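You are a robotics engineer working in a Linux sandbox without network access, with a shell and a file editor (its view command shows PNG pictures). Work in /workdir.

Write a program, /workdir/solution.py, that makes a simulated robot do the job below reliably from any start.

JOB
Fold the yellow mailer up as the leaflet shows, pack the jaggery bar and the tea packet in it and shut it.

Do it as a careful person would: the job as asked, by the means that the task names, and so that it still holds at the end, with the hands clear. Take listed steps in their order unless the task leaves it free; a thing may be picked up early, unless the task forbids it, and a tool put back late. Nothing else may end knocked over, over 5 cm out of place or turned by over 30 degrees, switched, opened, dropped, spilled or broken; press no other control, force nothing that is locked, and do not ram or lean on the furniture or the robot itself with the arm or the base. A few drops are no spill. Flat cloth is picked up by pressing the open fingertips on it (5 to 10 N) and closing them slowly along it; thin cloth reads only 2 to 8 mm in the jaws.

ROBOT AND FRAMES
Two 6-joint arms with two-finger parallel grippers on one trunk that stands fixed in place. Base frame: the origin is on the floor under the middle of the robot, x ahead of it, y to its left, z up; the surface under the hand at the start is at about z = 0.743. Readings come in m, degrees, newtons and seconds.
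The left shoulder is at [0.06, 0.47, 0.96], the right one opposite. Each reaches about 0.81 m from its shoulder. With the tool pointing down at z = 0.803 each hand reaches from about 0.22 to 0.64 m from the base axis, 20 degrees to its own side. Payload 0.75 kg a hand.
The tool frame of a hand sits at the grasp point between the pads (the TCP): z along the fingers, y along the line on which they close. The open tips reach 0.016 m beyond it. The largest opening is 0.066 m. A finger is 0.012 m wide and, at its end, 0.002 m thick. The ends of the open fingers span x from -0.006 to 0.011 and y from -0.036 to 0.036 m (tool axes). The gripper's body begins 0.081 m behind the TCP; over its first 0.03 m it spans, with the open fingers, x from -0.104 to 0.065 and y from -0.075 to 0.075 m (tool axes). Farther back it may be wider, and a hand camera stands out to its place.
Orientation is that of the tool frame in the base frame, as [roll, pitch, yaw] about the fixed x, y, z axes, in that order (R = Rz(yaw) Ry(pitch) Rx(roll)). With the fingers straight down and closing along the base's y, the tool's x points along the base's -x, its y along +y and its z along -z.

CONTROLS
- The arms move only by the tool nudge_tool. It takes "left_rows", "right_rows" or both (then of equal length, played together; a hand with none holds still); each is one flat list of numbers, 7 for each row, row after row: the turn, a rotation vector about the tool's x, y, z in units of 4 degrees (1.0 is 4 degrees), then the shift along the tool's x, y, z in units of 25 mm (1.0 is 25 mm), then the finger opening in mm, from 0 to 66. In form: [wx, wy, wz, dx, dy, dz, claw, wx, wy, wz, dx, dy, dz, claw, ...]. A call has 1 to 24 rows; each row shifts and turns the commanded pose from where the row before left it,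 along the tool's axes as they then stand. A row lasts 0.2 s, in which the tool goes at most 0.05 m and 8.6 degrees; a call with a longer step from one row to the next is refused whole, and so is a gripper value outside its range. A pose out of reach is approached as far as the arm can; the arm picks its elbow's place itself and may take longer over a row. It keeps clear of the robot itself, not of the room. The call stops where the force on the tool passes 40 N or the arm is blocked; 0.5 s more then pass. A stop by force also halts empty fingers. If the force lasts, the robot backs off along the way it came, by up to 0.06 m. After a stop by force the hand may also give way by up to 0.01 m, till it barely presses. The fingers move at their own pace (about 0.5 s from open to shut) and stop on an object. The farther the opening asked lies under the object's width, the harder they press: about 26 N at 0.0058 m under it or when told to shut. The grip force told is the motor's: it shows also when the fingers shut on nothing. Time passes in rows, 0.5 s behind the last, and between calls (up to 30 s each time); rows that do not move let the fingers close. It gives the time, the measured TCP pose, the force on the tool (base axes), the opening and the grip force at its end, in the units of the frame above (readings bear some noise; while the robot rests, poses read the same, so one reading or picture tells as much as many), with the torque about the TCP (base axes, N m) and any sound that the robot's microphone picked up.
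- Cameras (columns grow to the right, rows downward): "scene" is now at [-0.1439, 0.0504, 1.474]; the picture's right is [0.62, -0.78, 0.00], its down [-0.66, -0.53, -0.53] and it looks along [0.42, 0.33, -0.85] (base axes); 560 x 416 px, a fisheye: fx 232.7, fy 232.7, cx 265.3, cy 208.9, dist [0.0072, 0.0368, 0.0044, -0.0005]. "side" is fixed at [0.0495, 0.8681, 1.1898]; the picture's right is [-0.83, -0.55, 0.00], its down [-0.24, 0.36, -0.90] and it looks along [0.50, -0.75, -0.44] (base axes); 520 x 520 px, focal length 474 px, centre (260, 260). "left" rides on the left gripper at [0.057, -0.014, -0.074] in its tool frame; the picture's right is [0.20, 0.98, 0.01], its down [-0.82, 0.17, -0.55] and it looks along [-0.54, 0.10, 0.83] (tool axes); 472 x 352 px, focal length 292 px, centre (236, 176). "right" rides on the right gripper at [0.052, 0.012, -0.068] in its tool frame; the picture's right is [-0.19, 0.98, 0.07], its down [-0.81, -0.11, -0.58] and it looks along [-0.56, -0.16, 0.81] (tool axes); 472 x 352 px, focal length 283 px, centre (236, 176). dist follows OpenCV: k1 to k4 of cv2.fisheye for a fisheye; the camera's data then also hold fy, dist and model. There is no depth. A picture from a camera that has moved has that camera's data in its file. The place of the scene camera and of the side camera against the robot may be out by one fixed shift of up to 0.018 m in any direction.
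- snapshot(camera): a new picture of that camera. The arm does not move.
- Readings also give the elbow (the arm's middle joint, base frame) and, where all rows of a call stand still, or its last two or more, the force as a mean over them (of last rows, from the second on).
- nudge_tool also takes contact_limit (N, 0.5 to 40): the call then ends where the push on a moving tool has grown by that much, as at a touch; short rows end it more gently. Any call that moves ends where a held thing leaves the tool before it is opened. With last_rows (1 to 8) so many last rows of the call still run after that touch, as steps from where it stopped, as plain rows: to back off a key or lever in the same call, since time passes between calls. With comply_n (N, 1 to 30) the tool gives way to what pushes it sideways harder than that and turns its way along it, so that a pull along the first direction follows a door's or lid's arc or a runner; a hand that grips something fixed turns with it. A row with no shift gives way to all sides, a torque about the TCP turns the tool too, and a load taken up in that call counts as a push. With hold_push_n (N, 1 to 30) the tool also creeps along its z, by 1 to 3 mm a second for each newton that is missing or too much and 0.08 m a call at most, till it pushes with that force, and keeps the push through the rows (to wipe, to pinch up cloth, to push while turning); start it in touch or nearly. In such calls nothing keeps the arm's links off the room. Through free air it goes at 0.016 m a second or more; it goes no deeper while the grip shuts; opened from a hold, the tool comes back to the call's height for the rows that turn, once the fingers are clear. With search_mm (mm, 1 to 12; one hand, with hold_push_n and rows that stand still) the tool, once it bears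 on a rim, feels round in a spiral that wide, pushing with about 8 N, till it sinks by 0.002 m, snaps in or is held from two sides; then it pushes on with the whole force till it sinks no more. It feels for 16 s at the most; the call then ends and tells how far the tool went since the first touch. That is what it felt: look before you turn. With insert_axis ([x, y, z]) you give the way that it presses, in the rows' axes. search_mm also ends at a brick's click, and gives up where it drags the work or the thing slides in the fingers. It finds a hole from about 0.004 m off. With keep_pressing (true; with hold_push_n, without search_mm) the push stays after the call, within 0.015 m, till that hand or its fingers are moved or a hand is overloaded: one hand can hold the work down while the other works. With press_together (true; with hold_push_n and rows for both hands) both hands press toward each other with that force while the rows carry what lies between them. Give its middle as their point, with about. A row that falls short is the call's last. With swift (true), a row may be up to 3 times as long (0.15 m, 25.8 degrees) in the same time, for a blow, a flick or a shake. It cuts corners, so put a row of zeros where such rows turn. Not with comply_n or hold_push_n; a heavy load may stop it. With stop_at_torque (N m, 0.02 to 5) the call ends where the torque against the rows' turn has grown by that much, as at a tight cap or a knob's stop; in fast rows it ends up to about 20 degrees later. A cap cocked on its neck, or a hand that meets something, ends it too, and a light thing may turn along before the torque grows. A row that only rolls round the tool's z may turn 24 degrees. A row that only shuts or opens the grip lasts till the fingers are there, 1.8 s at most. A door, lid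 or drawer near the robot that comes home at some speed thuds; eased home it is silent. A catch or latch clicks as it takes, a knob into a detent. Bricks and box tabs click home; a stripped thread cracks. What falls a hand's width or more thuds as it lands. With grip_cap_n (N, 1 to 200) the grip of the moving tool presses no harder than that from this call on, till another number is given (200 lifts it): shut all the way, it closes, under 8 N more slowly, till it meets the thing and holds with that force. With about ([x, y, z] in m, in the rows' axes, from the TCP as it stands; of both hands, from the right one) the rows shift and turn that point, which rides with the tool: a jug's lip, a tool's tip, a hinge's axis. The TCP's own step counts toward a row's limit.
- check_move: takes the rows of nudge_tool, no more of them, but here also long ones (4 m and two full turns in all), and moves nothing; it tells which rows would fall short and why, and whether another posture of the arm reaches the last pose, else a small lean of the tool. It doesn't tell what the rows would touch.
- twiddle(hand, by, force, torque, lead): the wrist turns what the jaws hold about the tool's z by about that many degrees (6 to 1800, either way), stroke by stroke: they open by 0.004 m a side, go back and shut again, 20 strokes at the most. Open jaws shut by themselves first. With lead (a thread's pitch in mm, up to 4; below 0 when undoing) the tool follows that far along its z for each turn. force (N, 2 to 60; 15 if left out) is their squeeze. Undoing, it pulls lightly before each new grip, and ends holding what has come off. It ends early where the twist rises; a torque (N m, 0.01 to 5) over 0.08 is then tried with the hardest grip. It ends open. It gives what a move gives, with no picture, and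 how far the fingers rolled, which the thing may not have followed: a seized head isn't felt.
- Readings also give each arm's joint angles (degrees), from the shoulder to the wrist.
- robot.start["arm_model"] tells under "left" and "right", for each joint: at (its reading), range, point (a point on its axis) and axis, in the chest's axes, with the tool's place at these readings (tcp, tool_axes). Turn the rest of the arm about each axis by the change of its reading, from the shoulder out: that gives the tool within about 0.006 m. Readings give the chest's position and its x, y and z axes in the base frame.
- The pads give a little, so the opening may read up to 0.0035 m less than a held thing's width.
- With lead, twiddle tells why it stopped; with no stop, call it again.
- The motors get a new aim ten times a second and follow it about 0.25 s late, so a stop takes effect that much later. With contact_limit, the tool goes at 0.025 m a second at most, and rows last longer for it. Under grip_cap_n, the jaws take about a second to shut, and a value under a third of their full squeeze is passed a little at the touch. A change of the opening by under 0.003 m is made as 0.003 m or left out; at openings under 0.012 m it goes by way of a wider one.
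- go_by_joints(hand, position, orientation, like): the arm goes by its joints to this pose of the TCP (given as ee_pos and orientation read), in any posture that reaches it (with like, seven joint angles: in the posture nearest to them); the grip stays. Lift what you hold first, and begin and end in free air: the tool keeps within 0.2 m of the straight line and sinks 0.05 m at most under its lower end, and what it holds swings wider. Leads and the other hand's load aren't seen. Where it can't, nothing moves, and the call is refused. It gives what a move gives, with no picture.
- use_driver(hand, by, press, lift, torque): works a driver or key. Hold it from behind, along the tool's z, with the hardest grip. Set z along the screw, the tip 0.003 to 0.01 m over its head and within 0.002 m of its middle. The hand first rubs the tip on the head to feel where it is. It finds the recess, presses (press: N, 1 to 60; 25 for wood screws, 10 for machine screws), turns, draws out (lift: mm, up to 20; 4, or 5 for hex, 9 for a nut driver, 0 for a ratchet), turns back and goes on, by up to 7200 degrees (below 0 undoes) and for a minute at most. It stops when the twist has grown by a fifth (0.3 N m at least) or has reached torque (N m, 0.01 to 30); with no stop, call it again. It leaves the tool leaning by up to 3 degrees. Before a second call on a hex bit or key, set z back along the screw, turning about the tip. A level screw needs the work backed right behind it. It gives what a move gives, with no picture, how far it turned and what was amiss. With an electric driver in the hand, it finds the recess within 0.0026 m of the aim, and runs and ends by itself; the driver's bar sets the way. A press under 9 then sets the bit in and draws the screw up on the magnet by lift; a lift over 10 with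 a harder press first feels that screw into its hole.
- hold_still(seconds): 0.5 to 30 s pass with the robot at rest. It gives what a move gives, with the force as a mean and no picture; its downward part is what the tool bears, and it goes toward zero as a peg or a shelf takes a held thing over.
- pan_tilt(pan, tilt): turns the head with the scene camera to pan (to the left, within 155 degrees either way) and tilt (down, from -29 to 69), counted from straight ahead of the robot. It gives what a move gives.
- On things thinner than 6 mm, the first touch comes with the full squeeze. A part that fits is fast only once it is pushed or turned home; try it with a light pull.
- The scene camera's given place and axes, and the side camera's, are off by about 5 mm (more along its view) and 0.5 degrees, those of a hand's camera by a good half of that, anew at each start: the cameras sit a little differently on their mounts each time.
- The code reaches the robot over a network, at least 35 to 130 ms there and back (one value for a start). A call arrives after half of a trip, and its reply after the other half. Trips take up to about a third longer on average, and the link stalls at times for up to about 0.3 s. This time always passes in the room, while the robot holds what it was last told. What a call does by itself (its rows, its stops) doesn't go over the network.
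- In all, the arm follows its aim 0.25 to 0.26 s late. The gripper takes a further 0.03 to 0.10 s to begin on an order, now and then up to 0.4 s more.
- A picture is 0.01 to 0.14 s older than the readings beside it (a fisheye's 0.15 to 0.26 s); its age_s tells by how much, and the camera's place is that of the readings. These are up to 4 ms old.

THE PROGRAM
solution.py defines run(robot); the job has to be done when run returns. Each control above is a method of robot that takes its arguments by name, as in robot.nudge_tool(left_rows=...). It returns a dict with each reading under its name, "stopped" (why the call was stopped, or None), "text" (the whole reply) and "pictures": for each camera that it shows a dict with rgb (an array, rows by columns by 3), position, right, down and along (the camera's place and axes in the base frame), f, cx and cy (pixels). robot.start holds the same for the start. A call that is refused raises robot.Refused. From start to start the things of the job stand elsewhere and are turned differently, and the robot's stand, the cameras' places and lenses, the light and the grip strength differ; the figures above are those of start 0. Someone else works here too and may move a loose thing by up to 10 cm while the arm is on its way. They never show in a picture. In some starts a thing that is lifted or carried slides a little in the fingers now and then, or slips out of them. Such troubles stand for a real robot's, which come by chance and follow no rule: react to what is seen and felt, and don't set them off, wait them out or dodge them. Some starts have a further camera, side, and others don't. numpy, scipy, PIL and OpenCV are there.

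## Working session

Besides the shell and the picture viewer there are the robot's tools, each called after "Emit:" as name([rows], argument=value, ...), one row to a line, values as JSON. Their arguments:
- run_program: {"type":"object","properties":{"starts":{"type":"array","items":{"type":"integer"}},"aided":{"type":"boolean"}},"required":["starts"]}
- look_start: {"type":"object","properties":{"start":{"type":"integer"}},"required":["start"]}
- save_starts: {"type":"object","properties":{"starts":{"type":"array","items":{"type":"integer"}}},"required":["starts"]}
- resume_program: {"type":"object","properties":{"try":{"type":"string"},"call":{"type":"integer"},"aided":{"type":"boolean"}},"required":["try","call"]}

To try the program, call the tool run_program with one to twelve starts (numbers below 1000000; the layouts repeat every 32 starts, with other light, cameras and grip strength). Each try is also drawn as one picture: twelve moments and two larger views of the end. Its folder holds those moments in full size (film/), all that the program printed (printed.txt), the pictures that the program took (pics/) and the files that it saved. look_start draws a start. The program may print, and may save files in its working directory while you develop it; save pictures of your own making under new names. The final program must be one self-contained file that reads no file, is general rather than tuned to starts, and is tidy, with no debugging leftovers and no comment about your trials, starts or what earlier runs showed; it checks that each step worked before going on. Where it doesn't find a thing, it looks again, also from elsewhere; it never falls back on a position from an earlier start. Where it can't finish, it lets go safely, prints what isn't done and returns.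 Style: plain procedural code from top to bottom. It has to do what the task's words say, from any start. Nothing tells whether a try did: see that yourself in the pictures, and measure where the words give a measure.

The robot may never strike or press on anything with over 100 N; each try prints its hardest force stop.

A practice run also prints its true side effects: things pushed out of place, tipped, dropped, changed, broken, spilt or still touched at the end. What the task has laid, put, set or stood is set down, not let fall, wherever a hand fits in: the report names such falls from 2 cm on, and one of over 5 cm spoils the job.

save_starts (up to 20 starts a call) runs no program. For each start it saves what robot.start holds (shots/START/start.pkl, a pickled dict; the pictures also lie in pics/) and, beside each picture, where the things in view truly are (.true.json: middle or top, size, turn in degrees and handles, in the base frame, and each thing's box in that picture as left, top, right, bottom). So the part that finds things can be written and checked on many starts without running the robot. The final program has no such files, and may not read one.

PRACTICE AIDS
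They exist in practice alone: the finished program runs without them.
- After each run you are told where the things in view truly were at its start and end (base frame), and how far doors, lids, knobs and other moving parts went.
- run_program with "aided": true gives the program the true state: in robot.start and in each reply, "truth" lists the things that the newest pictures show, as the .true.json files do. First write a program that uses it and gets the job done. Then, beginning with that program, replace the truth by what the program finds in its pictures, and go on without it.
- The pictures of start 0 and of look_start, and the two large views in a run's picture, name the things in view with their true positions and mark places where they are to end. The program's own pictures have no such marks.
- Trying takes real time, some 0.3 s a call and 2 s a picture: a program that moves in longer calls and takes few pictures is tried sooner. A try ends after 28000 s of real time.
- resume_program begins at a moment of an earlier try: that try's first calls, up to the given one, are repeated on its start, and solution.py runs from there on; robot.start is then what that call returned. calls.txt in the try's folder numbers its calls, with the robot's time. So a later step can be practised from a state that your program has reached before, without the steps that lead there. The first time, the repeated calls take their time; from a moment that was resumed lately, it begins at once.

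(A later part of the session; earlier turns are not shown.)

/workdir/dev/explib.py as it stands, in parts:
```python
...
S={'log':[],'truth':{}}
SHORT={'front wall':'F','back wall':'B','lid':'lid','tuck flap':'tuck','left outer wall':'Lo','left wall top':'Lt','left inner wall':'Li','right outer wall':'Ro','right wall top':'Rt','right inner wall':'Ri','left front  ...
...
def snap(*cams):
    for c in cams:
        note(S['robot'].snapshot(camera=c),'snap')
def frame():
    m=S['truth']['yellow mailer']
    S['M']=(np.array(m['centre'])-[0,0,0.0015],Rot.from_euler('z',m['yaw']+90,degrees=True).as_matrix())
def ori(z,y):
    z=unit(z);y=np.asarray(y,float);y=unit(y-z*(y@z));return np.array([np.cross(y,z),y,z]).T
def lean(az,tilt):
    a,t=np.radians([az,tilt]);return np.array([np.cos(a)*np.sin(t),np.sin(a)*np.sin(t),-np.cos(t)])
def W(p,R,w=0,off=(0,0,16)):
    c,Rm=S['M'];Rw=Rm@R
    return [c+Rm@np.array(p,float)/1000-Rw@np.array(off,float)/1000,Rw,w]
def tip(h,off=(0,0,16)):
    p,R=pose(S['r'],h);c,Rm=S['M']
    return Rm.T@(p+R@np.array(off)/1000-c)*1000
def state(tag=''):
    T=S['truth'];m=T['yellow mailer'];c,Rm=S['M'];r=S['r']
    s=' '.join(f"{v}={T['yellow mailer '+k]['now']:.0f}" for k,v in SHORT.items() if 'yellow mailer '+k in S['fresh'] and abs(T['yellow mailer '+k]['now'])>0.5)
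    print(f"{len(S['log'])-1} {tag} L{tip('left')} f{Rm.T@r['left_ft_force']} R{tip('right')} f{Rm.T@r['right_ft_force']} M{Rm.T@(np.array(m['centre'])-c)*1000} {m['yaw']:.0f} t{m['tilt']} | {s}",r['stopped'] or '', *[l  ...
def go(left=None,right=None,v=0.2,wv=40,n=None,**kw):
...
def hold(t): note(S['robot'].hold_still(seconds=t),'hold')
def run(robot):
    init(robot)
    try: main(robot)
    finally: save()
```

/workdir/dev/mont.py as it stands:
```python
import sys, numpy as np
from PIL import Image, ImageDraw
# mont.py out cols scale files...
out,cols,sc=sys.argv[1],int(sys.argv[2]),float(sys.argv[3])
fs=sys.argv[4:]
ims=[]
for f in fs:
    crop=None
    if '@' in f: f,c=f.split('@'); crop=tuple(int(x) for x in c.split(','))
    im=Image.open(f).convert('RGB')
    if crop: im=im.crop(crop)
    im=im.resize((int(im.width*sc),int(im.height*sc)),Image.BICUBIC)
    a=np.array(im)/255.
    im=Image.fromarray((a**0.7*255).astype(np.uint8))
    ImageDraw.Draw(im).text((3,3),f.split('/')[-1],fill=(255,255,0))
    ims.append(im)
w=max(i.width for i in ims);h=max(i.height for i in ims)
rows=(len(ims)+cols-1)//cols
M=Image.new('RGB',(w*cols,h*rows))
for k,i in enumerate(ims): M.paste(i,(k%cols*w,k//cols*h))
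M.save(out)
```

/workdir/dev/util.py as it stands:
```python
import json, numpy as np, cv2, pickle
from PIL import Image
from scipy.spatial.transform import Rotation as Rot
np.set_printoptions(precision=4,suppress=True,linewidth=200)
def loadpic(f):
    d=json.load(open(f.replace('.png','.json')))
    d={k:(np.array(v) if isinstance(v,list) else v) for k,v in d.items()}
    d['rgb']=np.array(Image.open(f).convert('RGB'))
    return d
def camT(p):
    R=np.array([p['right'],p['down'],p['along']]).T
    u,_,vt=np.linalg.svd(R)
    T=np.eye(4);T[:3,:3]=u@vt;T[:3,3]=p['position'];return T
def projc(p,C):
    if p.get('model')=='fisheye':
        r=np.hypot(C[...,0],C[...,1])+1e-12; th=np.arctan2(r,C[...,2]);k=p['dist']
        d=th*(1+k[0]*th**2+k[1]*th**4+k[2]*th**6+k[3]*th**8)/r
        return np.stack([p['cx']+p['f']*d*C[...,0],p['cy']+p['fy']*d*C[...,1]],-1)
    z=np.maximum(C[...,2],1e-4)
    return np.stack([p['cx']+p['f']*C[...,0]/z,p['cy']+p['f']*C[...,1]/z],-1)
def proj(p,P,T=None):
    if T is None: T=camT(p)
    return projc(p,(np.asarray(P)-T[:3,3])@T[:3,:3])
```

```bash
cd /workdir && head -9 runs/005_start1/printed.txt | cut -c1-100; cd runs/005_start1/pics; python3 /workdir/dev/mont.py /workdir/dev/m.png 3 1.2 $(ls *.png | grep -v 000 | head -3)
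```

```text
1 above tip[  3.5 244.4  67.6] L[  3.2 229.1  83.4] f[ 1.  -1.5  1.9] R[  0.2 -43.4  60.1] f[-2.9 -2
2 z10 tip[  0.3 239.7  17.1] L[  0.3 224.3  32.8] f[-2.   2.3  1.9] R[  1.2 -42.   12.4] f[-3.2 -2.1
3 z5 tip[  0.4 238.6  12.7] L[  0.5 223.3  28.4] f[-2.2  2.   3.2] R[  1.7 -41.3   8. ] f[-3.6 -3.5 
4 z2 tip[  0.1 239.    9.9] L[  0.1 223.6  25.6] f[-1.8  1.7  2.1] R[  2.5 -40.5   7.7] f[-2.8 -3.8 
5 z-1 tip[ -0.4 238.6   7.8] L[ -0.3 223.2  23.5] f[-2.9  2.2  2.4] R[  3.  -39.8   7.6] f[-4.8 -5.8
6 z-4 tip[ -1.  238.9   4.5] L[ -0.9 223.5  20.2] f[-2.6  2.4  3.1] R[  3.4 -39.3   7.7] f[-3.6 -4.2
7 z-7 tip[ -1.  238.3   1.5] L[ -0.9 223.   17.2] f[-1.5  1.9  3.1] R[  3.5 -39.3   7.7] f[-3.7 -5.1
9 236 -3 tip[ -3.1 234.2   1.8] L[ -2.9 218.8  17.5] f[-1.8  2.2  0.8] R[  3.7 -39.2   7.7] f[-3.7 -
10 232 -3 tip[ -1.4 229.8   2.9] L[ -1.3 214.5  18.7] f[-1.   1.6  1.2] R[  3.7 -39.2   7.8] f[-3.6 
```

View /workdir/dev/m.png

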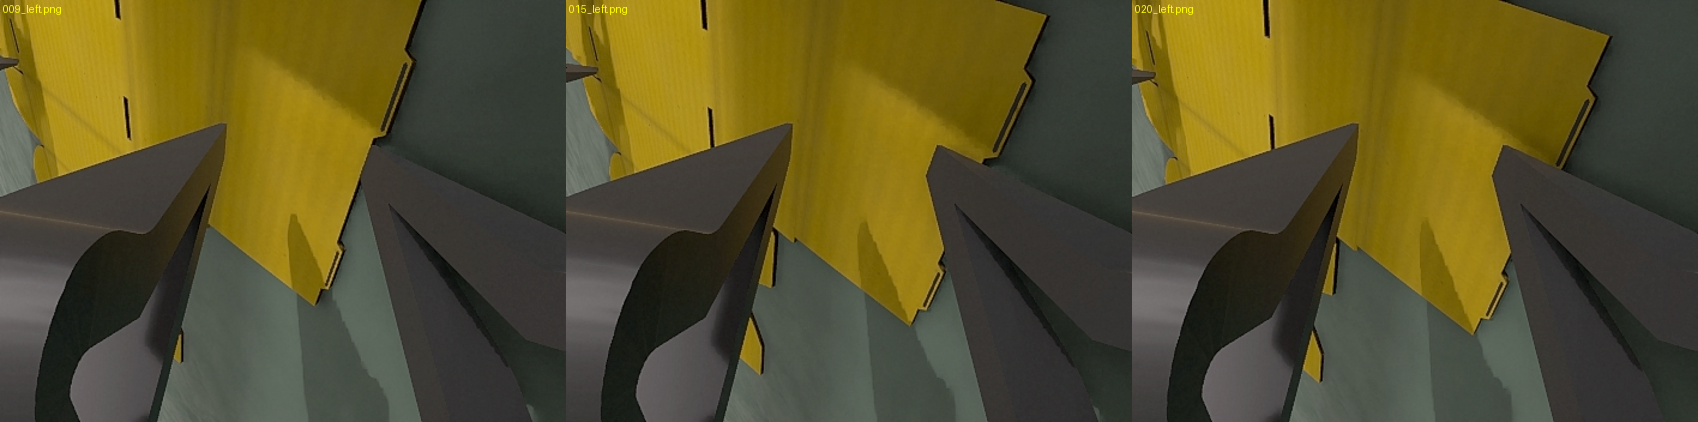

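```bash
cd /workdir && cat > dev/e1.py <<'E'
def main(robot):
    frame()
    Rr=ori(lean(70,25),[-1,0,0])
    Rl=ori(lean(-90,45),[0,1,0])
    w=40;o=(0,w/2+2,16)
    L=lambda y,z:W([0,y,z],Rl,w,o)
    def st(t): state(t+f" tip{tip('left',o)}")
    go(L(250,60),W([0,-40,60],Rr,66))
    go(L(243,12),W([0,-40,-2],Rr,66),v=.05);st('above')
    r=go(L(243,-20),v=.01,contact_limit=5);st('touch');print(r['text'][:300])
    z0=tip('left',o)[2]
    snap('left')
    for y,z in((243,-3),(238,-3),(234,-3),(231,-3),(229,-3),(227,-3),(226,-2),(225,0),(224,3),(222,6),(218,9),(205,10),(190,15)):
        go(L(y,z+z0),v=.03);st(f'{y} {z}')
        if y in(227,222):snap('left')
    snap('left')
    for y,z in((170,15),(150,15),(140,20),(130,25),(120,30)):
        go(L(y,z+z0),v=.05);st(f'{y} {z}')
    snap('left')
    go(L(240,40),v=.1);st('back')
    for t in(1,5,20): hold(t);state('hold')
    snap('left')
E
sed -i 's/^    finally: save()/    finally:\n        save(); open("out.txt","w").write("\\n".join(OUT))/; s/^H=(.left.,.right.)/H=("left","right")\nOUT=[]\ndef print(*a): OUT.append(" ".join(str(x) for x in a))/' dev/explib.py
cat dev/explib.py dev/e1.py > solution.py
```

```text
(no output)
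```

Emit:
run_program(starts=[1], aided=true)

```text
start 1: the program ran to its end; ended at 56 s after 31 calls; force stops 0; side effects: tea mailer is still touched; picture: runs/006_start1/film.png
truly, at the start (base frame, m): yellow mailer middle [0.332, -0.007, 0.744], turned -81.0 degrees; jaggery bar middle [0.347, -0.326, 0.756], turned -119.0 degrees; yellow mailer inside top [0.336, -0.007, 0.745], turned -81.0 degrees; tea packet middle [0.431, -0.342, 0.757], turned 80.0 degrees; yellow mailer back wall middle [0.423, 0.007, 0.744], turned to -0.0 degrees (shut 90.0, open 0.0); parcel tray middle [0.389, -0.334, 0.749], turned -100.0 degrees; yellow mailer left outer wall middle [0.313, 0.117, 0.744], turned to -0.0 degrees (shut 90.0, open 0.0); yellow mailer left back ear middle [0.404, 0.121, 0.744], turned to 0.0 degrees (shut 90.0, open 0.0); yellow mailer right inner wall middle [0.362, -0.202, 0.744], turned to 0.0 degrees (shut 90.0, open 0.0); yellow mailer front wall middle [0.242, -0.021, 0.744], turned to 0.0 degrees (shut 90.0, open 0.0); yellow mailer left wall top middle [0.308, 0.153, 0.744], turned to 0.0 degrees (shut 90.0, open 0.0); yellow mailer right wall top middle [0.357, -0.167, 0.744], turned to 0.0 degrees (shut 90.0, open 0.0); yellow mailer left front ear middle [0.226, 0.094, 0.744], turned to -0.0 degrees (shut 90.0, open 0.0); yellow mailer lid middle [0.512, 0.02, 0.744], turned to -0.0 degrees (shut 90.0, open 0.0); yellow mailer right back ear middle [0.439, -0.109, 0.744], turned to 0.0 degrees (shut 90.0, open 0.0); yellow mailer right outer wall middle [0.351, -0.132, 0.744], turned to -0.0 degrees (shut 90.0, open 0.0)
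truly, at the end (base frame, m): yellow mailer middle [0.338, -0.03, 0.744], turned -81.0 degrees; jaggery bar middle [0.347, -0.331, 0.756], turned -118.0 degrees; yellow mailer inside top [0.342, -0.029, 0.745], turned -81.0 degrees; tea packet middle [0.432, -0.344, 0.757], turned 81.0 degrees; yellow mailer left inner wall middle [0.306, 0.165, 0.744], turned to -0.0 degrees (shut 90.0, open 0.0); yellow mailer back wall middle [0.428, -0.015, 0.744], turned to -0.0 degrees (shut 90.0, open 0.0); yellow mailer right outer wall middle [0.358, -0.154, 0.744], turned to 0.0 degrees (shut 90.0, open 0.0); yellow mailer front wall middle [0.248, -0.044, 0.744], turned to 0.0 degrees (shut 90.0, open 0.0); yellow mailer left wall top middle [0.312, 0.13, 0.744], turned to 0.0 degrees (shut 90.0, open 0.0); yellow mailer right back ear middle [0.446, -0.13, 0.744], turned to 0.0 degrees (shut 90.0, open 0.0); yellow mailer right front ear middle [0.268, -0.159, 0.744], turned to 0.0 degrees (shut 90.0, open 0.0); yellow mailer right wall top middle [0.364, -0.19, 0.744], turned to -0.0 degrees (shut 90.0, open 0.0); yellow mailer left outer wall middle [0.318, 0.095, 0.744], turned to -0.0 degrees (shut 90.0, open 0.0); yellow mailer right inner wall middle [0.37, -0.224, 0.744], turned to -0.0 degrees (shut 90.0, open 0.0); yellow mailer left back ear middle [0.408, 0.099, 0.744], turned to 0.0 degrees (shut 90.0, open 0.0); yellow mailer left front ear middle [0.23, 0.07, 0.744], turned to 0.0 degrees (shut 90.0, open 0.0)
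truly, parts that move: yellow mailer back wall turns from 90 (shut) to 0 (open) degrees: -0 at the start, -0 to -0 on the way, -0 at the end; yellow mailer left outer wall turns from 90 (shut) to 0 (open) degrees: -0 at the start, -0 to -0 on the way, -0 at the end; yellow mailer left back ear turns from 90 (shut) to 0 (open) degrees: 0 at the start, 0 to 0 on the way, 0 at the end; yellow mailer right inner wall turns from 90 (shut) to 0 (open) degrees: 0 at the start, 0 to 0 on the way, -0 at the end; yellow mailer front wall turns from 90 (shut) to 0 (open) degrees: 0 at the start, 0 to 0 on the way, 0 at the end; yellow mailer left wall top turns from 90 (shut) to 0 (open) degrees: 0 at the start, 0 to 0 on the way, 0 at the end; yellow mailer right wall top turns from 90 (shut) to 0 (open) degrees: 0 at the start, 0 to 0 on the way, -0 at the end; yellow mailer left front ear turns from 90 (shut) to 0 (open) degrees: -0 at the start, -0 to -0 on the way, 0 at the end
```

```bash
cd /workdir && cat > dev/last.sh <<'E'
#!/bin/sh
ls -d /workdir/runs/* | sort | tail -${1:-1}
E
chmod +x dev/last.sh; sed 's/ L\[[^]]*\]//; s/ R\[[^]]*\] f\[[^]]*\]//' $(dev/last.sh)/out.txt | cut -c1-260
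```

```text
2 above tip[ -0.1 241.7  16.4] f[-2.   2.3  2. ] M[2.3 1.7 1.5] -81 t0 |  
STOP stopped in row 13 (left hand): the force on the tool changed by as much as was asked; the commanded pose now lies on the row's line, as far along as the tool got
3 touch tip[ -1.3 240.2  -2.4] f[0.9 0.6 2.7] M[2.3 1.7 1.5] -81 t0 |  stopped in row 13 (left hand): the force on the tool changed by as much as was asked; the commanded pose now lies on the row's line, as far along as the tool got
time: 9.0
left_ee_pos: [0.2937, 0.2262, 0.767]
left_orientation: [-134.2, 0.1, -171.0]
left_ft_force: [0.8, 0.7, 2.7]
left_torque: [0.03, -0.08, 0.02]
left_width: 0.0384
left_finger_force: 0.1
left_joint angles: [25.9, 26.4, 0.0, 144.4, 116.6, 41.1, -78.7]
left_elbow: [0.228, 0.3891, 1.2022]
right_e
5 243 -3 tip[ -1.1 239.7  -2.2] f[-3.9  2.6 12.1] M[2.3 1.7 1.5] -81 t0 |  
6 238 -3 tip[ -1.2 239.5  -2.1] f[-6.7 13.1 20.1] M[2.3 1.7 1.5] -81 t0 |  
7 234 -3 tip[ -0.3 237.5  -1.9] f[-5.3 17.6 21.1] M[2.3 1.7 1.5] -81 t0 |  
8 231 -3 tip[  2.1 232.6  -1.5] f[-1.4  7.4  6.3] M[ 3.8 -1.6  1.5] -82 t0 |  
9 229 -3 tip[  2.2 229.6  -1.4] f[-1.8  6.2  7.7] M[ 3.3 -4.6  1.5] -82 t0 |  
10 227 -3 tip[  2.5 227.2  -1.7] f[-2.9  5.5  8.2] M[ 4.  -6.7  1.5] -82 t0 |  
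12 226 -2 tip[  1.9 225.7  -1.4] f[-1.5  5.7  6.3] M[ 3.7 -8.7  1.5] -82 t0 |  
13 225 0 tip[  0.6 224.8  -1.4] f[-1.8  2.3  5.6] M[ 3.5 -9.7  1.5] -82 t0 |  
14 224 3 tip[ -1.4 224.1  -1.7] f[-1.2  2.4  1.7] M[  2.4 -10.5   1.5] -81 t0 |  
15 222 6 tip[ -2.3 224.1  -1.1] f[-1.1  2.2 -0.7] M[  2.4 -10.5   1.5] -81 t0 |  
17 218 9 tip[ -3.6 222.4  -1. ] f[-0.8  3.  -3.2] M[  2.2 -11.5   1.5] -81 t0 |  
18 205 10 tip[ -1.9 209.1   1.9] f[-0.9  3.   0.6] M[  2.3 -23.7   1.5] -81 t0 |  
19 190 15 tip[ -3.  194.7   4.3] f[-1.3  1.4 -2.6] M[  2.3 -23.7   1.5] -81 t0 |  
21 170 15 tip[ -1.2 172.6  10.2] f[-1.   2.6  0.8] M[  2.3 -23.7   1.5] -81 t0 |  
22 150 15 tip[  0.5 151.   13.4] f[-2.4  3.   1.6] M[  2.3 -23.7   1.5] -81 t0 |  
23 140 20 tip[  0.4 142.7  15.5] f[-2.1  3.1  1.1] M[  2.3 -23.7   1.5] -81 t0 |  
24 130 25 tip[ -0.1 133.1  18.5] f[-1.9  2.7  0.2] M[  2.3 -23.7   1.5] -81 t0 |  
25 120 30 tip[ -0.2 123.7  22.3] f[-1.6  2.7  0.2] M[  2.3 -23.7   1.5] -81 t0 |  
27 back tip[  0.4 237.7  33.7] f[ 2.3 -2.5 -3.9] M[  2.3 -23.7   1.5] -81 t0 |  
28 hold f[ 2.3 -1.8 -3.5] M[  2.3 -23.7   1.5] -81 t0 |  
29 hold f[ 2.5 -2.9 -3.9] M[  2.3 -23.7   1.5] -81 t0 |  
30 hold f[ 2.5 -2.7 -4. ] M[  2.3 -23.7   1.5] -81 t0 |  
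```

```bash
cd /workdir && cat > dev/e1.py <<'E'
def main(robot):
    frame()
    Rr=ori(lean(70,25),[-1,0,0])
    Rl=ori(lean(-90,45),[0,1,0])
    w=40;o=(0,w/2+2,16)
    L=lambda y,z:W([0,y,z],Rl,w,o)
    def st(t): state(t+f" tip{tip('left',o)}")
    go(L(250,60),W([0,-40,60],Rr,66))
    go(L(238,12),W([0,-40,20],Rr,66),v=.05)
    r=go(L(238,-20),v=.01,contact_limit=5)
    z0=tip('left',o)[2]
    go(right=W([0,-40,-6],Rr,66),v=.05);st('press')
    snap('left')
    for y,z in((234,0),(232,0),(230,0),(228,0),(226,1),(226,3),(226,5),(226,7),(226,9),(225,12),(224,15),(223,18),(222,21),(221,24),(220,27),(218,30),(215,35),(210,42)):
        go(L(y,z+z0),v=.03);st(f'{y} {z}')
        if z in(3,12,24):snap('left')
    snap('left')
    go(L(250,40),v=.1);st('back')
    for t in(1,5,20): hold(t);state('hold')
    snap('left')
E
sed -i 's/for h in paths: S\[.cmd.\]\[h\]=\[\*pose/for h in H: S["cmd"][h]=[*pose/; s/print(.STOP.,r\[.stopped.\])/print("STOP",r["stopped"][:90])/; s/| {s}",r\[.stopped.\] or .., /| {s}", /' dev/explib.py
cat dev/explib.py dev/e1.py > solution.py
```

```text
(no output)
```

Emit:
run_program(starts=[1], aided=true)

```text
start 1: the program ran to its end; ended at 55 s after 32 calls; force stops 0; side effects: tea mailer is still touched; picture: runs/007_start1/film.png
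truly, at the start (base frame, m): yellow mailer middle [0.332, -0.007, 0.744], turned -81.0 degrees; jaggery bar middle [0.347, -0.326, 0.756], turned -119.0 degrees; yellow mailer inside top [0.336, -0.007, 0.745], turned -81.0 degrees; tea packet middle [0.431, -0.342, 0.757], turned 80.0 degrees; yellow mailer back wall middle [0.423, 0.007, 0.744], turned to -0.0 degrees (shut 90.0, open 0.0); parcel tray middle [0.389, -0.334, 0.749], turned -100.0 degrees; yellow mailer left outer wall middle [0.313, 0.117, 0.744], turned to -0.0 degrees (shut 90.0, open 0.0); yellow mailer left back ear middle [0.404, 0.121, 0.744], turned to 0.0 degrees (shut 90.0, open 0.0); yellow mailer right inner wall middle [0.362, -0.202, 0.744], turned to 0.0 degrees (shut 90.0, open 0.0); yellow mailer front wall middle [0.242, -0.021, 0.744], turned to 0.0 degrees (shut 90.0, open 0.0); yellow mailer left wall top middle [0.308, 0.153, 0.744], turned to 0.0 degrees (shut 90.0, open 0.0); yellow mailer right wall top middle [0.357, -0.167, 0.744], turned to 0.0 degrees (shut 90.0, open 0.0); yellow mailer left front ear middle [0.226, 0.094, 0.744], turned to -0.0 degrees (shut 90.0, open 0.0); yellow mailer lid middle [0.512, 0.02, 0.744], turned to -0.0 degrees (shut 90.0, open 0.0); yellow mailer right back ear middle [0.439, -0.109, 0.744], turned to 0.0 degrees (shut 90.0, open 0.0); yellow mailer right outer wall middle [0.351, -0.132, 0.744], turned to -0.0 degrees (shut 90.0, open 0.0)
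truly, at the end (base frame, m): yellow mailer middle [0.333, -0.008, 0.744], turned -82.0 degrees; jaggery bar middle [0.347, -0.326, 0.756], turned -119.0 degrees; yellow mailer inside top [0.337, -0.007, 0.745], turned -82.0 degrees; tea packet middle [0.431, -0.342, 0.757], turned 80.0 degrees; yellow mailer left inner wall middle [0.305, 0.187, 0.745], turned to 1.1 degrees (shut 90.0, open 0.0); yellow mailer right outer wall middle [0.352, -0.132, 0.744], turned to 0.0 degrees (shut 90.0, open 0.0); yellow mailer left wall top middle [0.31, 0.152, 0.744], turned to 1.1 degrees (shut 90.0, open 0.0); yellow mailer back wall middle [0.424, 0.006, 0.744], turned to -0.0 degrees (shut 90.0, open 0.0); yellow mailer right back ear middle [0.44, -0.109, 0.744], turned to 0.0 degrees (shut 90.0, open 0.0); yellow mailer front wall middle [0.243, -0.021, 0.744], turned to 0.0 degrees (shut 90.0, open 0.0); yellow mailer right wall top middle [0.357, -0.168, 0.744], turned to -0.0 degrees (shut 90.0, open 0.0); yellow mailer right front ear middle [0.261, -0.136, 0.744], turned to 0.0 degrees (shut 90.0, open 0.0); yellow mailer left outer wall middle [0.315, 0.117, 0.744], turned to -0.0 degrees (shut 90.0, open 0.0); yellow mailer right inner wall middle [0.362, -0.203, 0.744], turned to -0.0 degrees (shut 90.0, open 0.0); yellow mailer left front ear middle [0.227, 0.094, 0.744], turned to 0.0 degrees (shut 90.0, open 0.0); yellow mailer left back ear middle [0.406, 0.12, 0.744], turned to 0.0 degrees (shut 90.0, open 0.0)
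truly, parts that move: yellow mailer back wall turns from 90 (shut) to 0 (open) degrees: -0 at the start, -0 to -0 on the way, -0 at the end; yellow mailer left outer wall turns from 90 (shut) to 0 (open) degrees: -0 at the start, -0 to 0.3 on the way, -0 at the end; yellow mailer left back ear turns from 90 (shut) to 0 (open) degrees: 0 at the start, 0 to 0 on the way, 0 at the end; yellow mailer right inner wall turns from 90 (shut) to 0 (open) degrees: 0 at the start, 0 to 0 on the way, -0 at the end; yellow mailer front wall turns from 90 (shut) to 0 (open) degrees: 0 at the start, 0 to 0 on the way, 0 at the end; yellow mailer left wall top turns from 90 (shut) to 0 (open) degrees: 0 at the start, 0 to 1.4 on the way, 1.1 at the end; yellow mailer right wall top turns from 90 (shut) to 0 (open) degrees: 0 at the start, 0 to 0 on the way, -0 at the end; yellow mailer left front ear turns from 90 (shut) to 0 (open) degrees: -0 at the start, -0 to -0 on the way, 0 at the end
```

```bash
cd /workdir && sed 's/ L\[[^]]*\]//; s/ R\[[^]]*\]//' $(dev/last.sh)/out.txt | cut -c1-260
```

```text
STOP stopped in row 13 (left hand): the force on the tool changed by as much as was asked; the 
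4 press tip[ -1.5 235.5  -2.4] f[-0.2  2.5  3.4] f[-3.9 -6.  12.6] M[ 1.  -0.2  1.5] -81 t0 | 
6 234 0 tip[ -0.4 234.5  -1.6] f[-2.3  6.3  8.9] f[-5.5 -8.  13.1] M[ 1.  -0.2  1.5] -81 t0 | 
7 232 0 tip[ -0.1 234.3  -1.6] f[-2.7 10.6 11.3] f[-5.4 -7.4 13.9] M[ 1.  -0.2  1.5] -81 t0 | 
8 230 0 tip[  0.5 233.9  -1.8] f[-3.4 12.2 12.4] f[-5.4 -8.  14.9] M[ 1.  -0.2  1.5] -81 t0 | 
9 228 0 tip[  1.8 233.   -1.7] f[-2.1 15.5 15.4] f[-6.1 -9.7 18.7] M[ 0.8 -1.1  1.5] -82 t0 | 
10 226 1 tip[  2.3 232.6  -1.4] f[-1.8 17.5 14.4] f[-6.5 -9.9 18.6] M[ 1.8 -1.3  1.5] -82 t0 | 
11 226 3 tip[  2.3 232.6  -1.3] f[-0.7 15.7 12.9] f[ -6.6 -11.   21.3] M[ 1.8 -1.3  1.5] -82 t0 | 
13 226 5 tip[  1.1 232.5  -1.4] f[ 0.3 13.9  9. ] f[ -7.8 -11.2  20.7] M[ 1.8 -1.3  1.5] -82 t0 | 
14 226 7 tip[ -0.2 232.6  -0.9] f[1.3 9.9 2.7] f[ -6.9 -11.   21.6] M[ 1.8 -1.3  1.5] -82 t0 | 
15 226 9 tip[ -0.8 232.7  -0.7] f[ 1.3  7.  -1.7] f[ -7.2 -10.3  19.9] M[ 1.8 -1.3  1.5] -82 t0 | 
16 225 12 tip[ -1.7 233.   -0. ] f[ 1.8  7.9 -3.8] f[-7.8 -8.7 17.9] M[ 0.8 -1.1  1.5] -82 t0 | 
18 224 15 tip[ -1.7 232.6   1.7] f[ 2.   9.7 -4.1] f[ -6.7 -10.3  17. ] M[ 0.8 -1.1  1.5] -82 t0 | 
19 223 18 tip[ -1.7 232.5   4. ] f[ 2.4 10.7 -3.7] f[ -6.1 -10.3  15.6] M[ 0.8 -1.1  1.5] -82 t0 | Lt=1 Li=2
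20 222 21 tip[ -4.5 227.3   9.8] f[-0.5  0.5 -3.4] f[-4.4 -7.  14. ] M[ 0.8 -1.1  1.5] -82 t0 | Lt=1 Li=1
21 221 24 tip[ -4.5 225.   12.4] f[-1.4  2.  -2.7] f[-4.2 -6.3 13.5] M[ 0.8 -1.1  1.5] -82 t0 | Lt=1 Li=1
23 220 27 tip[ -4.8 223.9  16.4] f[-1.2  1.6 -3.1] f[-3.1 -6.2 13.3] M[ 0.8 -1.1  1.5] -82 t0 | Lt=1 Li=1
24 218 30 tip[ -4.5 222.4  19.9] f[-1.1  1.5 -3.3] f[-3.8 -5.6 12.1] M[ 0.8 -1.1  1.5] -82 t0 | Lt=1 Li=1
25 215 35 tip[ -3.8 219.3  24.1] f[-0.9  1.5 -3.2] f[-3.8 -6.4 12.1] M[ 0.8 -1.1  1.5] -82 t0 | Lt=1 Li=1
26 210 42 tip[ -4.1 214.8  30.1] f[-0.7  1.8 -3.7] f[-3.3 -6.2 11.5] M[ 0.8 -1.1  1.5] -82 t0 | Lt=1 Li=1
28 back tip[  0.6 247.8  35.2] f[ 2.3 -1.6 -3.5] f[-4.2 -5.9 12.2] M[ 0.8 -1.1  1.5] -82 t0 | Lt=1 Li=1
29 hold f[ 2.2 -1.6 -2.2] f[-3.9 -5.4 12.9] M[ 0.8 -1.1  1.5] -82 t0 | Lt=1 Li=1
30 hold f[ 2.8 -2.5 -3.9] f[-3.4 -5.1 12.4] M[ 0.8 -1.1  1.5] -82 t0 | Lt=1 Li=1
31 hold f[ 3.6 -1.  -3.6] f[-3.  -4.5 12.2] M[ 0.8 -1.1  1.5] -82 t0 | Lt=1 Li=1
```

```bash
cd /workdir && cat > dev/e1.py <<'E'
def ang(n):
    k=[a for a,b in SHORT.items() if b==n][0]
    return S['truth']['yellow mailer '+k]['now']
def main(robot):
    frame()
    Rr=ori(lean(90,35),[-1,0,0])
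    Rl=ori(lean(-90,55),[0,1,0])
    w=40;o=(0,w/2+2,16)
    L=lambda y,z:W([0,y,z],Rl,w,o)
    def st(t): state(t+f" tip{tip('left',o)}")
    go(L(250,60),W([0,-60,60],Rr,66))
    go(L(238,12),W([0,-60,25],Rr,66),v=.05)
    r=go(L(238,-20),v=.01,contact_limit=5)
    z0=tip('left',o)[2]
    go(right=W([0,-60,-3],Rr,66),v=.05);st('press')
    snap('left')
    for k in range(3):
        for y,z in((236,1),(229,1),(225,8),(224,15),(222,21),(240,20),(238,5),(238,-3)):
            go(L(y,z+z0),v=.05);st(f'{y} {z}')
        if ang('Li')+ang('Lt')>4:break
    for y,z in((225,3),(210,10),(190,15),(160,15)):
        go(L(y,z+z0),v=.05);st(f'{y} {z}')
    snap('left')
    go(L(260,15),v=.1);st('back')
    Rl=ori(lean(-90,45),[1,0,0]);w=0;o=(0,0,16)
    go(L(270,40),v=.1)
    for y,z in((200,15),(170,15),(150,15),(130,15),(115,15),(105,20),(95,30),(85,40),(75,45)):
        go(L(y,z),v=.1);st(f'in {y} {z}')
        go(L(y+60,z),v=.1);st(f'   out')
    snap('side')
    go(L(250,40),v=.1);st('back')
    for t in(1,5,20): hold(t);state('hold')
    snap('side')
E
cat dev/explib.py dev/e1.py > solution.py
```

```text
(no output)
```

Emit:
run_program(starts=[1], aided=true)

```text
start 1: the program ran to its end; ended at 95 s after 60 calls; force stops 0; side effects: none; picture: runs/008_start1/film.png
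truly, at the start (base frame, m): yellow mailer middle [0.332, -0.007, 0.744], turned -81.0 degrees; jaggery bar middle [0.347, -0.326, 0.756], turned -119.0 degrees; yellow mailer inside top [0.336, -0.007, 0.745], turned -81.0 degrees; tea packet middle [0.431, -0.342, 0.757], turned 80.0 degrees; yellow mailer back wall middle [0.423, 0.007, 0.744], turned to -0.0 degrees (shut 90.0, open 0.0); parcel tray middle [0.389, -0.334, 0.749], turned -100.0 degrees; yellow mailer left outer wall middle [0.313, 0.117, 0.744], turned to -0.0 degrees (shut 90.0, open 0.0); yellow mailer left back ear middle [0.404, 0.121, 0.744], turned to 0.0 degrees (shut 90.0, open 0.0); yellow mailer right inner wall middle [0.362, -0.202, 0.744], turned to 0.0 degrees (shut 90.0, open 0.0); yellow mailer front wall middle [0.242, -0.021, 0.744], turned to 0.0 degrees (shut 90.0, open 0.0); yellow mailer left wall top middle [0.308, 0.153, 0.744], turned to 0.0 degrees (shut 90.0, open 0.0); yellow mailer right wall top middle [0.357, -0.167, 0.744], turned to 0.0 degrees (shut 90.0, open 0.0); yellow mailer left front ear middle [0.226, 0.094, 0.744], turned to -0.0 degrees (shut 90.0, open 0.0); yellow mailer lid middle [0.512, 0.02, 0.744], turned to -0.0 degrees (shut 90.0, open 0.0); yellow mailer right back ear middle [0.439, -0.109, 0.744], turned to 0.0 degrees (shut 90.0, open 0.0); yellow mailer right outer wall middle [0.351, -0.132, 0.744], turned to -0.0 degrees (shut 90.0, open 0.0)
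truly, at the end (base frame, m): yellow mailer middle [0.331, -0.007, 0.744], turned -82.0 degrees; jaggery bar middle [0.347, -0.336, 0.756], turned -117.0 degrees; yellow mailer inside top [0.335, -0.006, 0.745], turned -82.0 degrees; tea packet middle [0.432, -0.347, 0.757], turned 82.0 degrees; yellow mailer right outer wall middle [0.348, -0.131, 0.744], turned to -0.0 degrees (shut 90.0, open 0.0); yellow mailer left inner wall middle [0.303, 0.188, 0.744], turned to 0.0 degrees (shut 90.0, open 0.0); yellow mailer right back ear middle [0.436, -0.109, 0.744], turned to 0.0 degrees (shut 90.0, open 0.0); yellow mailer right wall top middle [0.353, -0.167, 0.744], turned to 0.0 degrees (shut 90.0, open 0.0); yellow mailer left wall top middle [0.308, 0.153, 0.744], turned to -0.0 degrees (shut 90.0, open 0.0); yellow mailer back wall middle [0.421, 0.006, 0.744], turned to -0.0 degrees (shut 90.0, open 0.0); yellow mailer right front ear middle [0.258, -0.135, 0.744], turned to 0.0 degrees (shut 90.0, open 0.0); yellow mailer right inner wall middle [0.358, -0.202, 0.744], turned to 0.0 degrees (shut 90.0, open 0.0); yellow mailer front wall middle [0.24, -0.02, 0.744], turned to 0.0 degrees (shut 90.0, open 0.0); yellow mailer left outer wall middle [0.313, 0.118, 0.744], turned to -0.0 degrees (shut 90.0, open 0.0); yellow mailer left front ear middle [0.225, 0.096, 0.744], turned to 0.0 degrees (shut 90.0, open 0.0); yellow mailer right lid wing middle [0.526, -0.086, 0.744], turned to 0.0 degrees (shut 90.0, open 0.0)
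truly, parts that move: yellow mailer back wall turns from 90 (shut) to 0 (open) degrees: -0 at the start, -0 to -0 on the way, -0 at the end; yellow mailer left outer wall turns from 90 (shut) to 0 (open) degrees: -0 at the start, -0 to -0 on the way, -0 at the end; yellow mailer left back ear turns from 90 (shut) to 0 (open) degrees: 0 at the start, 0 to 0 on the way, 0 at the end; yellow mailer right inner wall turns from 90 (shut) to 0 (open) degrees: 0 at the start, 0 to 0 on the way, 0 at the end; yellow mailer front wall turns from 90 (shut) to 0 (open) degrees: 0 at the start, 0 to 0 on the way, 0 at the end; yellow mailer left wall top turns from 90 (shut) to 0 (open) degrees: 0 at the start, 0 to 0 on the way, -0 at the end; yellow mailer right wall top turns from 90 (shut) to 0 (open) degrees: 0 at the start, 0 to 0 on the way, 0 at the end; yellow mailer left front ear turns from 90 (shut) to 0 (open) degrees: -0 at the start, -0 to -0 on the way, 0 at the end
```

```bash
cd /workdir && sed 's/ L\[[^]]*\]//; s/ R\[[^]]*\] f\[[^]]*\]//' $(dev/last.sh)/out.txt | cut -c1-260
```

```text
STOP stopped in row 15 (left hand): the force on the tool changed by as much as was asked; the 
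4 press tip[  1.3 231.8  -3.1] f[ 1.3 -2.4  1.2] M[ 0.4 -4.1  1.5] -81 t0 | 
6 236 1 tip[  1.2 234.4  -2.9] f[ 2.2 -3.7 -1.4] M[ 0.4 -4.1  1.5] -81 t0 | 
7 229 1 tip[  1.1 233.1  -2.7] f[1.7 6.6 5.9] M[ 0.4 -4.1  1.5] -81 t0 | 
8 225 8 tip[ -5.3 229.9  -2. ] f[-1.2  0.8 -3.5] M[ 0.4 -4.1  1.5] -81 t0 | 
9 224 15 tip[ -3.8 228.    4.9] f[-0.3  0.1 -3.5] M[ 0.2 -5.1  1.5] -80 t0 | 
10 222 21 tip[ -3.2 225.4  10.7] f[ 0.7 -0.7 -4.2] M[ 0.2 -5.1  1.5] -80 t0 | 
11 240 20 tip[ -2.9 241.4  10.3] f[ 2.  -2.3 -4.1] M[ 0.2 -5.1  1.5] -80 t0 | 
12 238 5 tip[ -2.9 242.2   2.5] f[-1.5  1.9  2.7] M[ 0.2 -5.1  1.5] -80 t0 | 
13 238 -3 tip[ -2.9 241.2  -2.8] f[-3.   7.4 12.2] M[ 0.2 -5.1  1.5] -80 t0 | 
14 236 1 tip[ -2.9 241.   -2.8] f[-1.8  7.9  7. ] M[ 0.2 -5.1  1.5] -80 t0 | 
15 229 1 tip[ -2.  234.8  -2.6] f[-2.2  4.   1.8] M[ 0.2 -5.1  1.5] -80 t0 | 
16 225 8 tip[ -5.1 231.1  -2.4] f[-0.8  2.6 -2.8] M[ 0.2 -5.1  1.5] -80 t0 | 
17 224 15 tip[ -4.4 229.3   4. ] f[-0.5  0.3 -3.7] M[ 0.2 -5.1  1.5] -80 t0 | 
18 222 21 tip[ -3.4 226.2  10.4] f[ 0.5 -0.4 -3.6] M[ 0.2 -5.1  1.5] -80 t0 | 
19 240 20 tip[ -2.6 241.    9.9] f[ 1.8 -2.  -4.7] M[ 0.2 -5.1  1.5] -80 t0 | 
20 238 5 tip[ -2.8 241.4   2.3] f[-2.4  1.3  2.8] M[ 0.2 -5.1  1.5] -80 t0 | 
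21 238 -3 tip[ -3.  241.7  -3. ] f[-4.9  6.3  9.8] M[ 0.2 -5.1  1.5] -80 t0 | 
22 236 1 tip[ -2.9 241.5  -2.9] f[-3.8  9.   8.8] M[ 0.2 -5.1  1.5] -80 t0 | 
23 229 1 tip[ -1.9 236.9  -2.6] f[-2.4  6.   2.5] M[ 0.2 -5.1  1.5] -80 t0 | 
24 225 8 tip[ -4.8 232.   -2.3] f[-0.1  1.1 -2.7] M[ 0.2 -5.1  1.5] -80 t0 | 
25 224 15 tip[ -4.4 229.2   4.9] f[ 0.5  0.  -3.7] M[ 0.2 -5.1  1.5] -80 t0 | 
26 222 21 tip[ -3.4 226.3  11.5] f[ 1.3 -0.3 -4.6] M[ 0.2 -5.1  1.5] -80 t0 | 
27 240 20 tip[ -1.6 241.7  11.5] f[ 2.2 -1.4 -5. ] M[ 0.2 -5.1  1.5] -80 t0 | 
28 238 5 tip[ -1.8 242.2   3.5] f[-1.3  2.   4.4] M[ 0.2 -5.1  1.5] -80 t0 | 
29 238 -3 tip[ -2.3 241.8  -2.9] f[-4.1  6.4 11.4] M[ 0.2 -5.1  1.5] -80 t0 | 
30 225 3 tip[ -3.1 231.1  -2.4] f[-1.5  5.6  3.5] M[ 0.2 -5.1  1.5] -80 t0 | 
31 210 10 tip[ -7.2 217.9  -1.2] f[-0.5  1.7 -3.6] M[  0.5 -16.3   1.5] -79 t0 | 
32 190 15 tip[ -7.  197.2   1.7] f[-1.7  1.6 -2.9] M[  4.4 -30.1   1.5] -80 t0 | 
33 160 15 tip[ -2.6 166.9   7.4] f[-1.2  1.8 -0.1] M[  4.4 -30.1   1.5] -80 t0 | 
35 back tip[ -1.7 260.6  10.5] f[ 2.2 -1.7 -4.8] M[  4.4 -30.1   1.5] -80 t0 | 
37 in 200 15 tip[ -2.  205.8  16.1] f[-2.3  2.9  2.3] M[  4.4 -30.1   1.5] -80 t0 | 
38    out tip[ -3.1 260.8  10.1] f[ 3.3 -2.6 -4.1] M[  4.4 -30.1   1.5] -80 t0 | 
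39 in 170 15 tip[ -2.  176.1  14.6] f[-1.4  2.3  1.8] M[  4.4 -30.1   1.5] -80 t0 | 
40    out tip[ -3.3 232.    8.4] f[ 2.6 -1.5 -4.6] M[  4.4 -30.1   1.5] -80 t0 | 
41 in 150 15 tip[ -1.3 156.1  14.7] f[-1.8  2.8  2.1] M[  4.4 -30.1   1.5] -80 t0 | 
42    out tip[ -1.7 211.7   6.9] f[ 2.1 -2.4 -4.7] M[  3.5 -28.9   1.5] -80 t0 | 
43 in 130 15 tip[ -0.7 137.   13.3] f[-1.2  2.8  2.4] M[  3.5 -28.9   1.5] -80 t0 | 
44    out tip[ -1.  189.2   7.6] f[ 3.2 -3.3 -2.5] M[  0.9 -13.3   1.5] -81 t0 | 
45 in 115 15 tip[ -0.6 119.6  14.5] f[-2.5  3.8  2.2] M[  1.8 -14.5   1.5] -81 t0 | 
46    out tip[ -1.8 175.7   7.8] f[ 2.2 -3.4 -1.2] M[-0.8  1.1  1.5] -82 t0 | 
47 in 105 20 tip[ -1.2 109.5  19.4] f[-2.   3.3  1.9] M[-1.   0.2  1.5] -82 t0 | 
48    out tip[ -2.7 166.5  10.4] f[ 2.4 -2.7 -4.1] M[-1.   0.2  1.5] -82 t0 | 
49 in 95 30 tip[ -1.4 100.5  28.1] f[-1.7  3.3  2. ] M[-1.   0.2  1.5] -82 t0 | 
50    out tip[ -1.4 157.4  18.8] f[ 2.1 -2.9 -3.6] M[-1.   0.2  1.5] -82 t0 | 
51 in 85 40 tip[-1.9 90.4 37.6] f[-2.   3.3  1.3] M[-1.   0.2  1.5] -82 t0 | 
52    out tip[ -2.9 148.5  29.2] f[ 3.7 -3.6 -2.8] M[-1.   0.2  1.5] -82 t0 | 
53 in 75 45 tip[-0.9 80.1 42.8] f[-2.3  2.7  1.1] M[-1.   0.2  1.5] -82 t0 | 
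54    out tip[ -2.5 138.2  33.4] f[ 1.8 -3.4 -3.7] M[-1.   0.2  1.5] -82 t0 | 
56 back tip[ -1.  251.2  35.3] f[ 3.  -1.8 -4.3] M[-1.   0.2  1.5] -82 t0 | 
57 hold f[ 1.6 -1.2 -3. ] M[-1.   0.2  1.5] -82 t0 | 
58 hold f[ 3.2 -1.9 -4. ] M[-1.   0.2  1.5] -82 t0 | 
59 hold f[ 2.6 -3.  -2.4] M[-1.   0.2  1.5] -82 t0 | 
```

```bash
cd /workdir
cd dev; python3 -c "
from util import *
a=np.float32([(432,715),(432,1070),(992,724),(987,1074),(475,165),(968,183),(233,1072),(1171,1078)])
b=np.float32([(59,93.3),(-59,93.3),(59,-93.3),(-59,-93.3),(238.3,82),(238.3,-82),(-59,158.3),(-59,-158.3)])
Hm,_=cv2.findHomography(a,b)
f=lambda p:cv2.perspectiveTransform(np.float32([p]),Hm)[0].round(1).tolist()
np.set_printoptions(precision=1)
print(np.array(f(a))-b)
for n,p in dict(front=[(443,1258),(680,1261),(710,1228),(740,1261),(973,1258)],ear=[(440,1252),(350,1248),(274,1207),(274,1087),(283,1077),(437,1077)],earR=[(975,1252),(1056,1245),(1128,1205),(1131,1090),(1121,1080)],inner=[(231,1059),(15,1049),(12,1015),(5,1010),(5,955),(10,718),(1172,1065),(1365,1056),(1367,1025),(1374,1020),(1375,967),(1369,962)],slot=[(448,763),(458,763),(448,834),(458,834),(448,951),(458,1021),(967,774),(977,774),(962,1024),(971,1024)],bear=[(441,517),(348,523),(283,556),(988,538),(1075,547)],wing=[(467,508),(440,504),(385,472),(340,422),(292,350),(292,232),(466,177),(978,205),(1136,270),(1133,382),(1085,452),(1040,497),(990,522)],tuck=[(468,157),(483,155),(960,180),(976,182)]).items(): print(n,np.array(f(p)).round(1).tolist())
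"
```

```text
[[-0.2  0.8]
 [ 0.6 -0.3]
 [ 0.3 -0.2]
 [ 0.4 -0.7]
 [-0.1 -0.3]
 [ 0.1  0. ]
 [-0.4  0. ]
 [-0.6  0.6]]
front [[-121.0, 88.8], [-122.1, 9.5], [-111.0, -0.5], [-122.1, -10.8], [-121.2, -90.3]]
ear [[-119.0, 89.8], [-117.7, 119.6], [-104.0, 144.6], [-64.3, 144.9], [-61.0, 142.0], [-60.7, 91.3]]
earR [[-119.1, -91.0], [-116.8, -118.9], [-103.1, -143.7], [-63.8, -143.9], [-60.4, -140.3]]
inner [[-55.1, 159.0], [-52.3, 228.8], [-41.2, 229.7], [-39.6, 232.0], [-21.6, 232.0], [55.4, 230.6], [-55.2, -157.9], [-51.7, -225.5], [-41.1, -226.0], [-39.3, -228.4], [-21.2, -228.3], [-19.5, -226.1]]
slot [[43.2, 88.7], [43.2, 85.4], [19.8, 88.5], [19.8, 85.2], [-18.9, 88.1], [-42.0, 84.6], [42.4, -85.3], [42.4, -88.7], [-41.8, -85.1], [-41.7, -88.2]]
bear [[123.7, 91.7], [121.0, 122.1], [109.7, 143.1], [121.3, -90.9], [119.0, -120.7]]
wing [[126.8, 83.2], [127.9, 92.1], [137.8, 110.1], [153.7, 124.9], [176.5, 140.6], [214.4, 140.9], [234.2, 84.6], [231.3, -85.5], [211.7, -139.6], [174.5, -139.4], [150.8, -123.5], [135.4, -108.4], [126.6, -91.5]]
tuck [[240.7, 84.0], [241.5, 79.1], [239.3, -79.2], [238.8, -84.7]]
```

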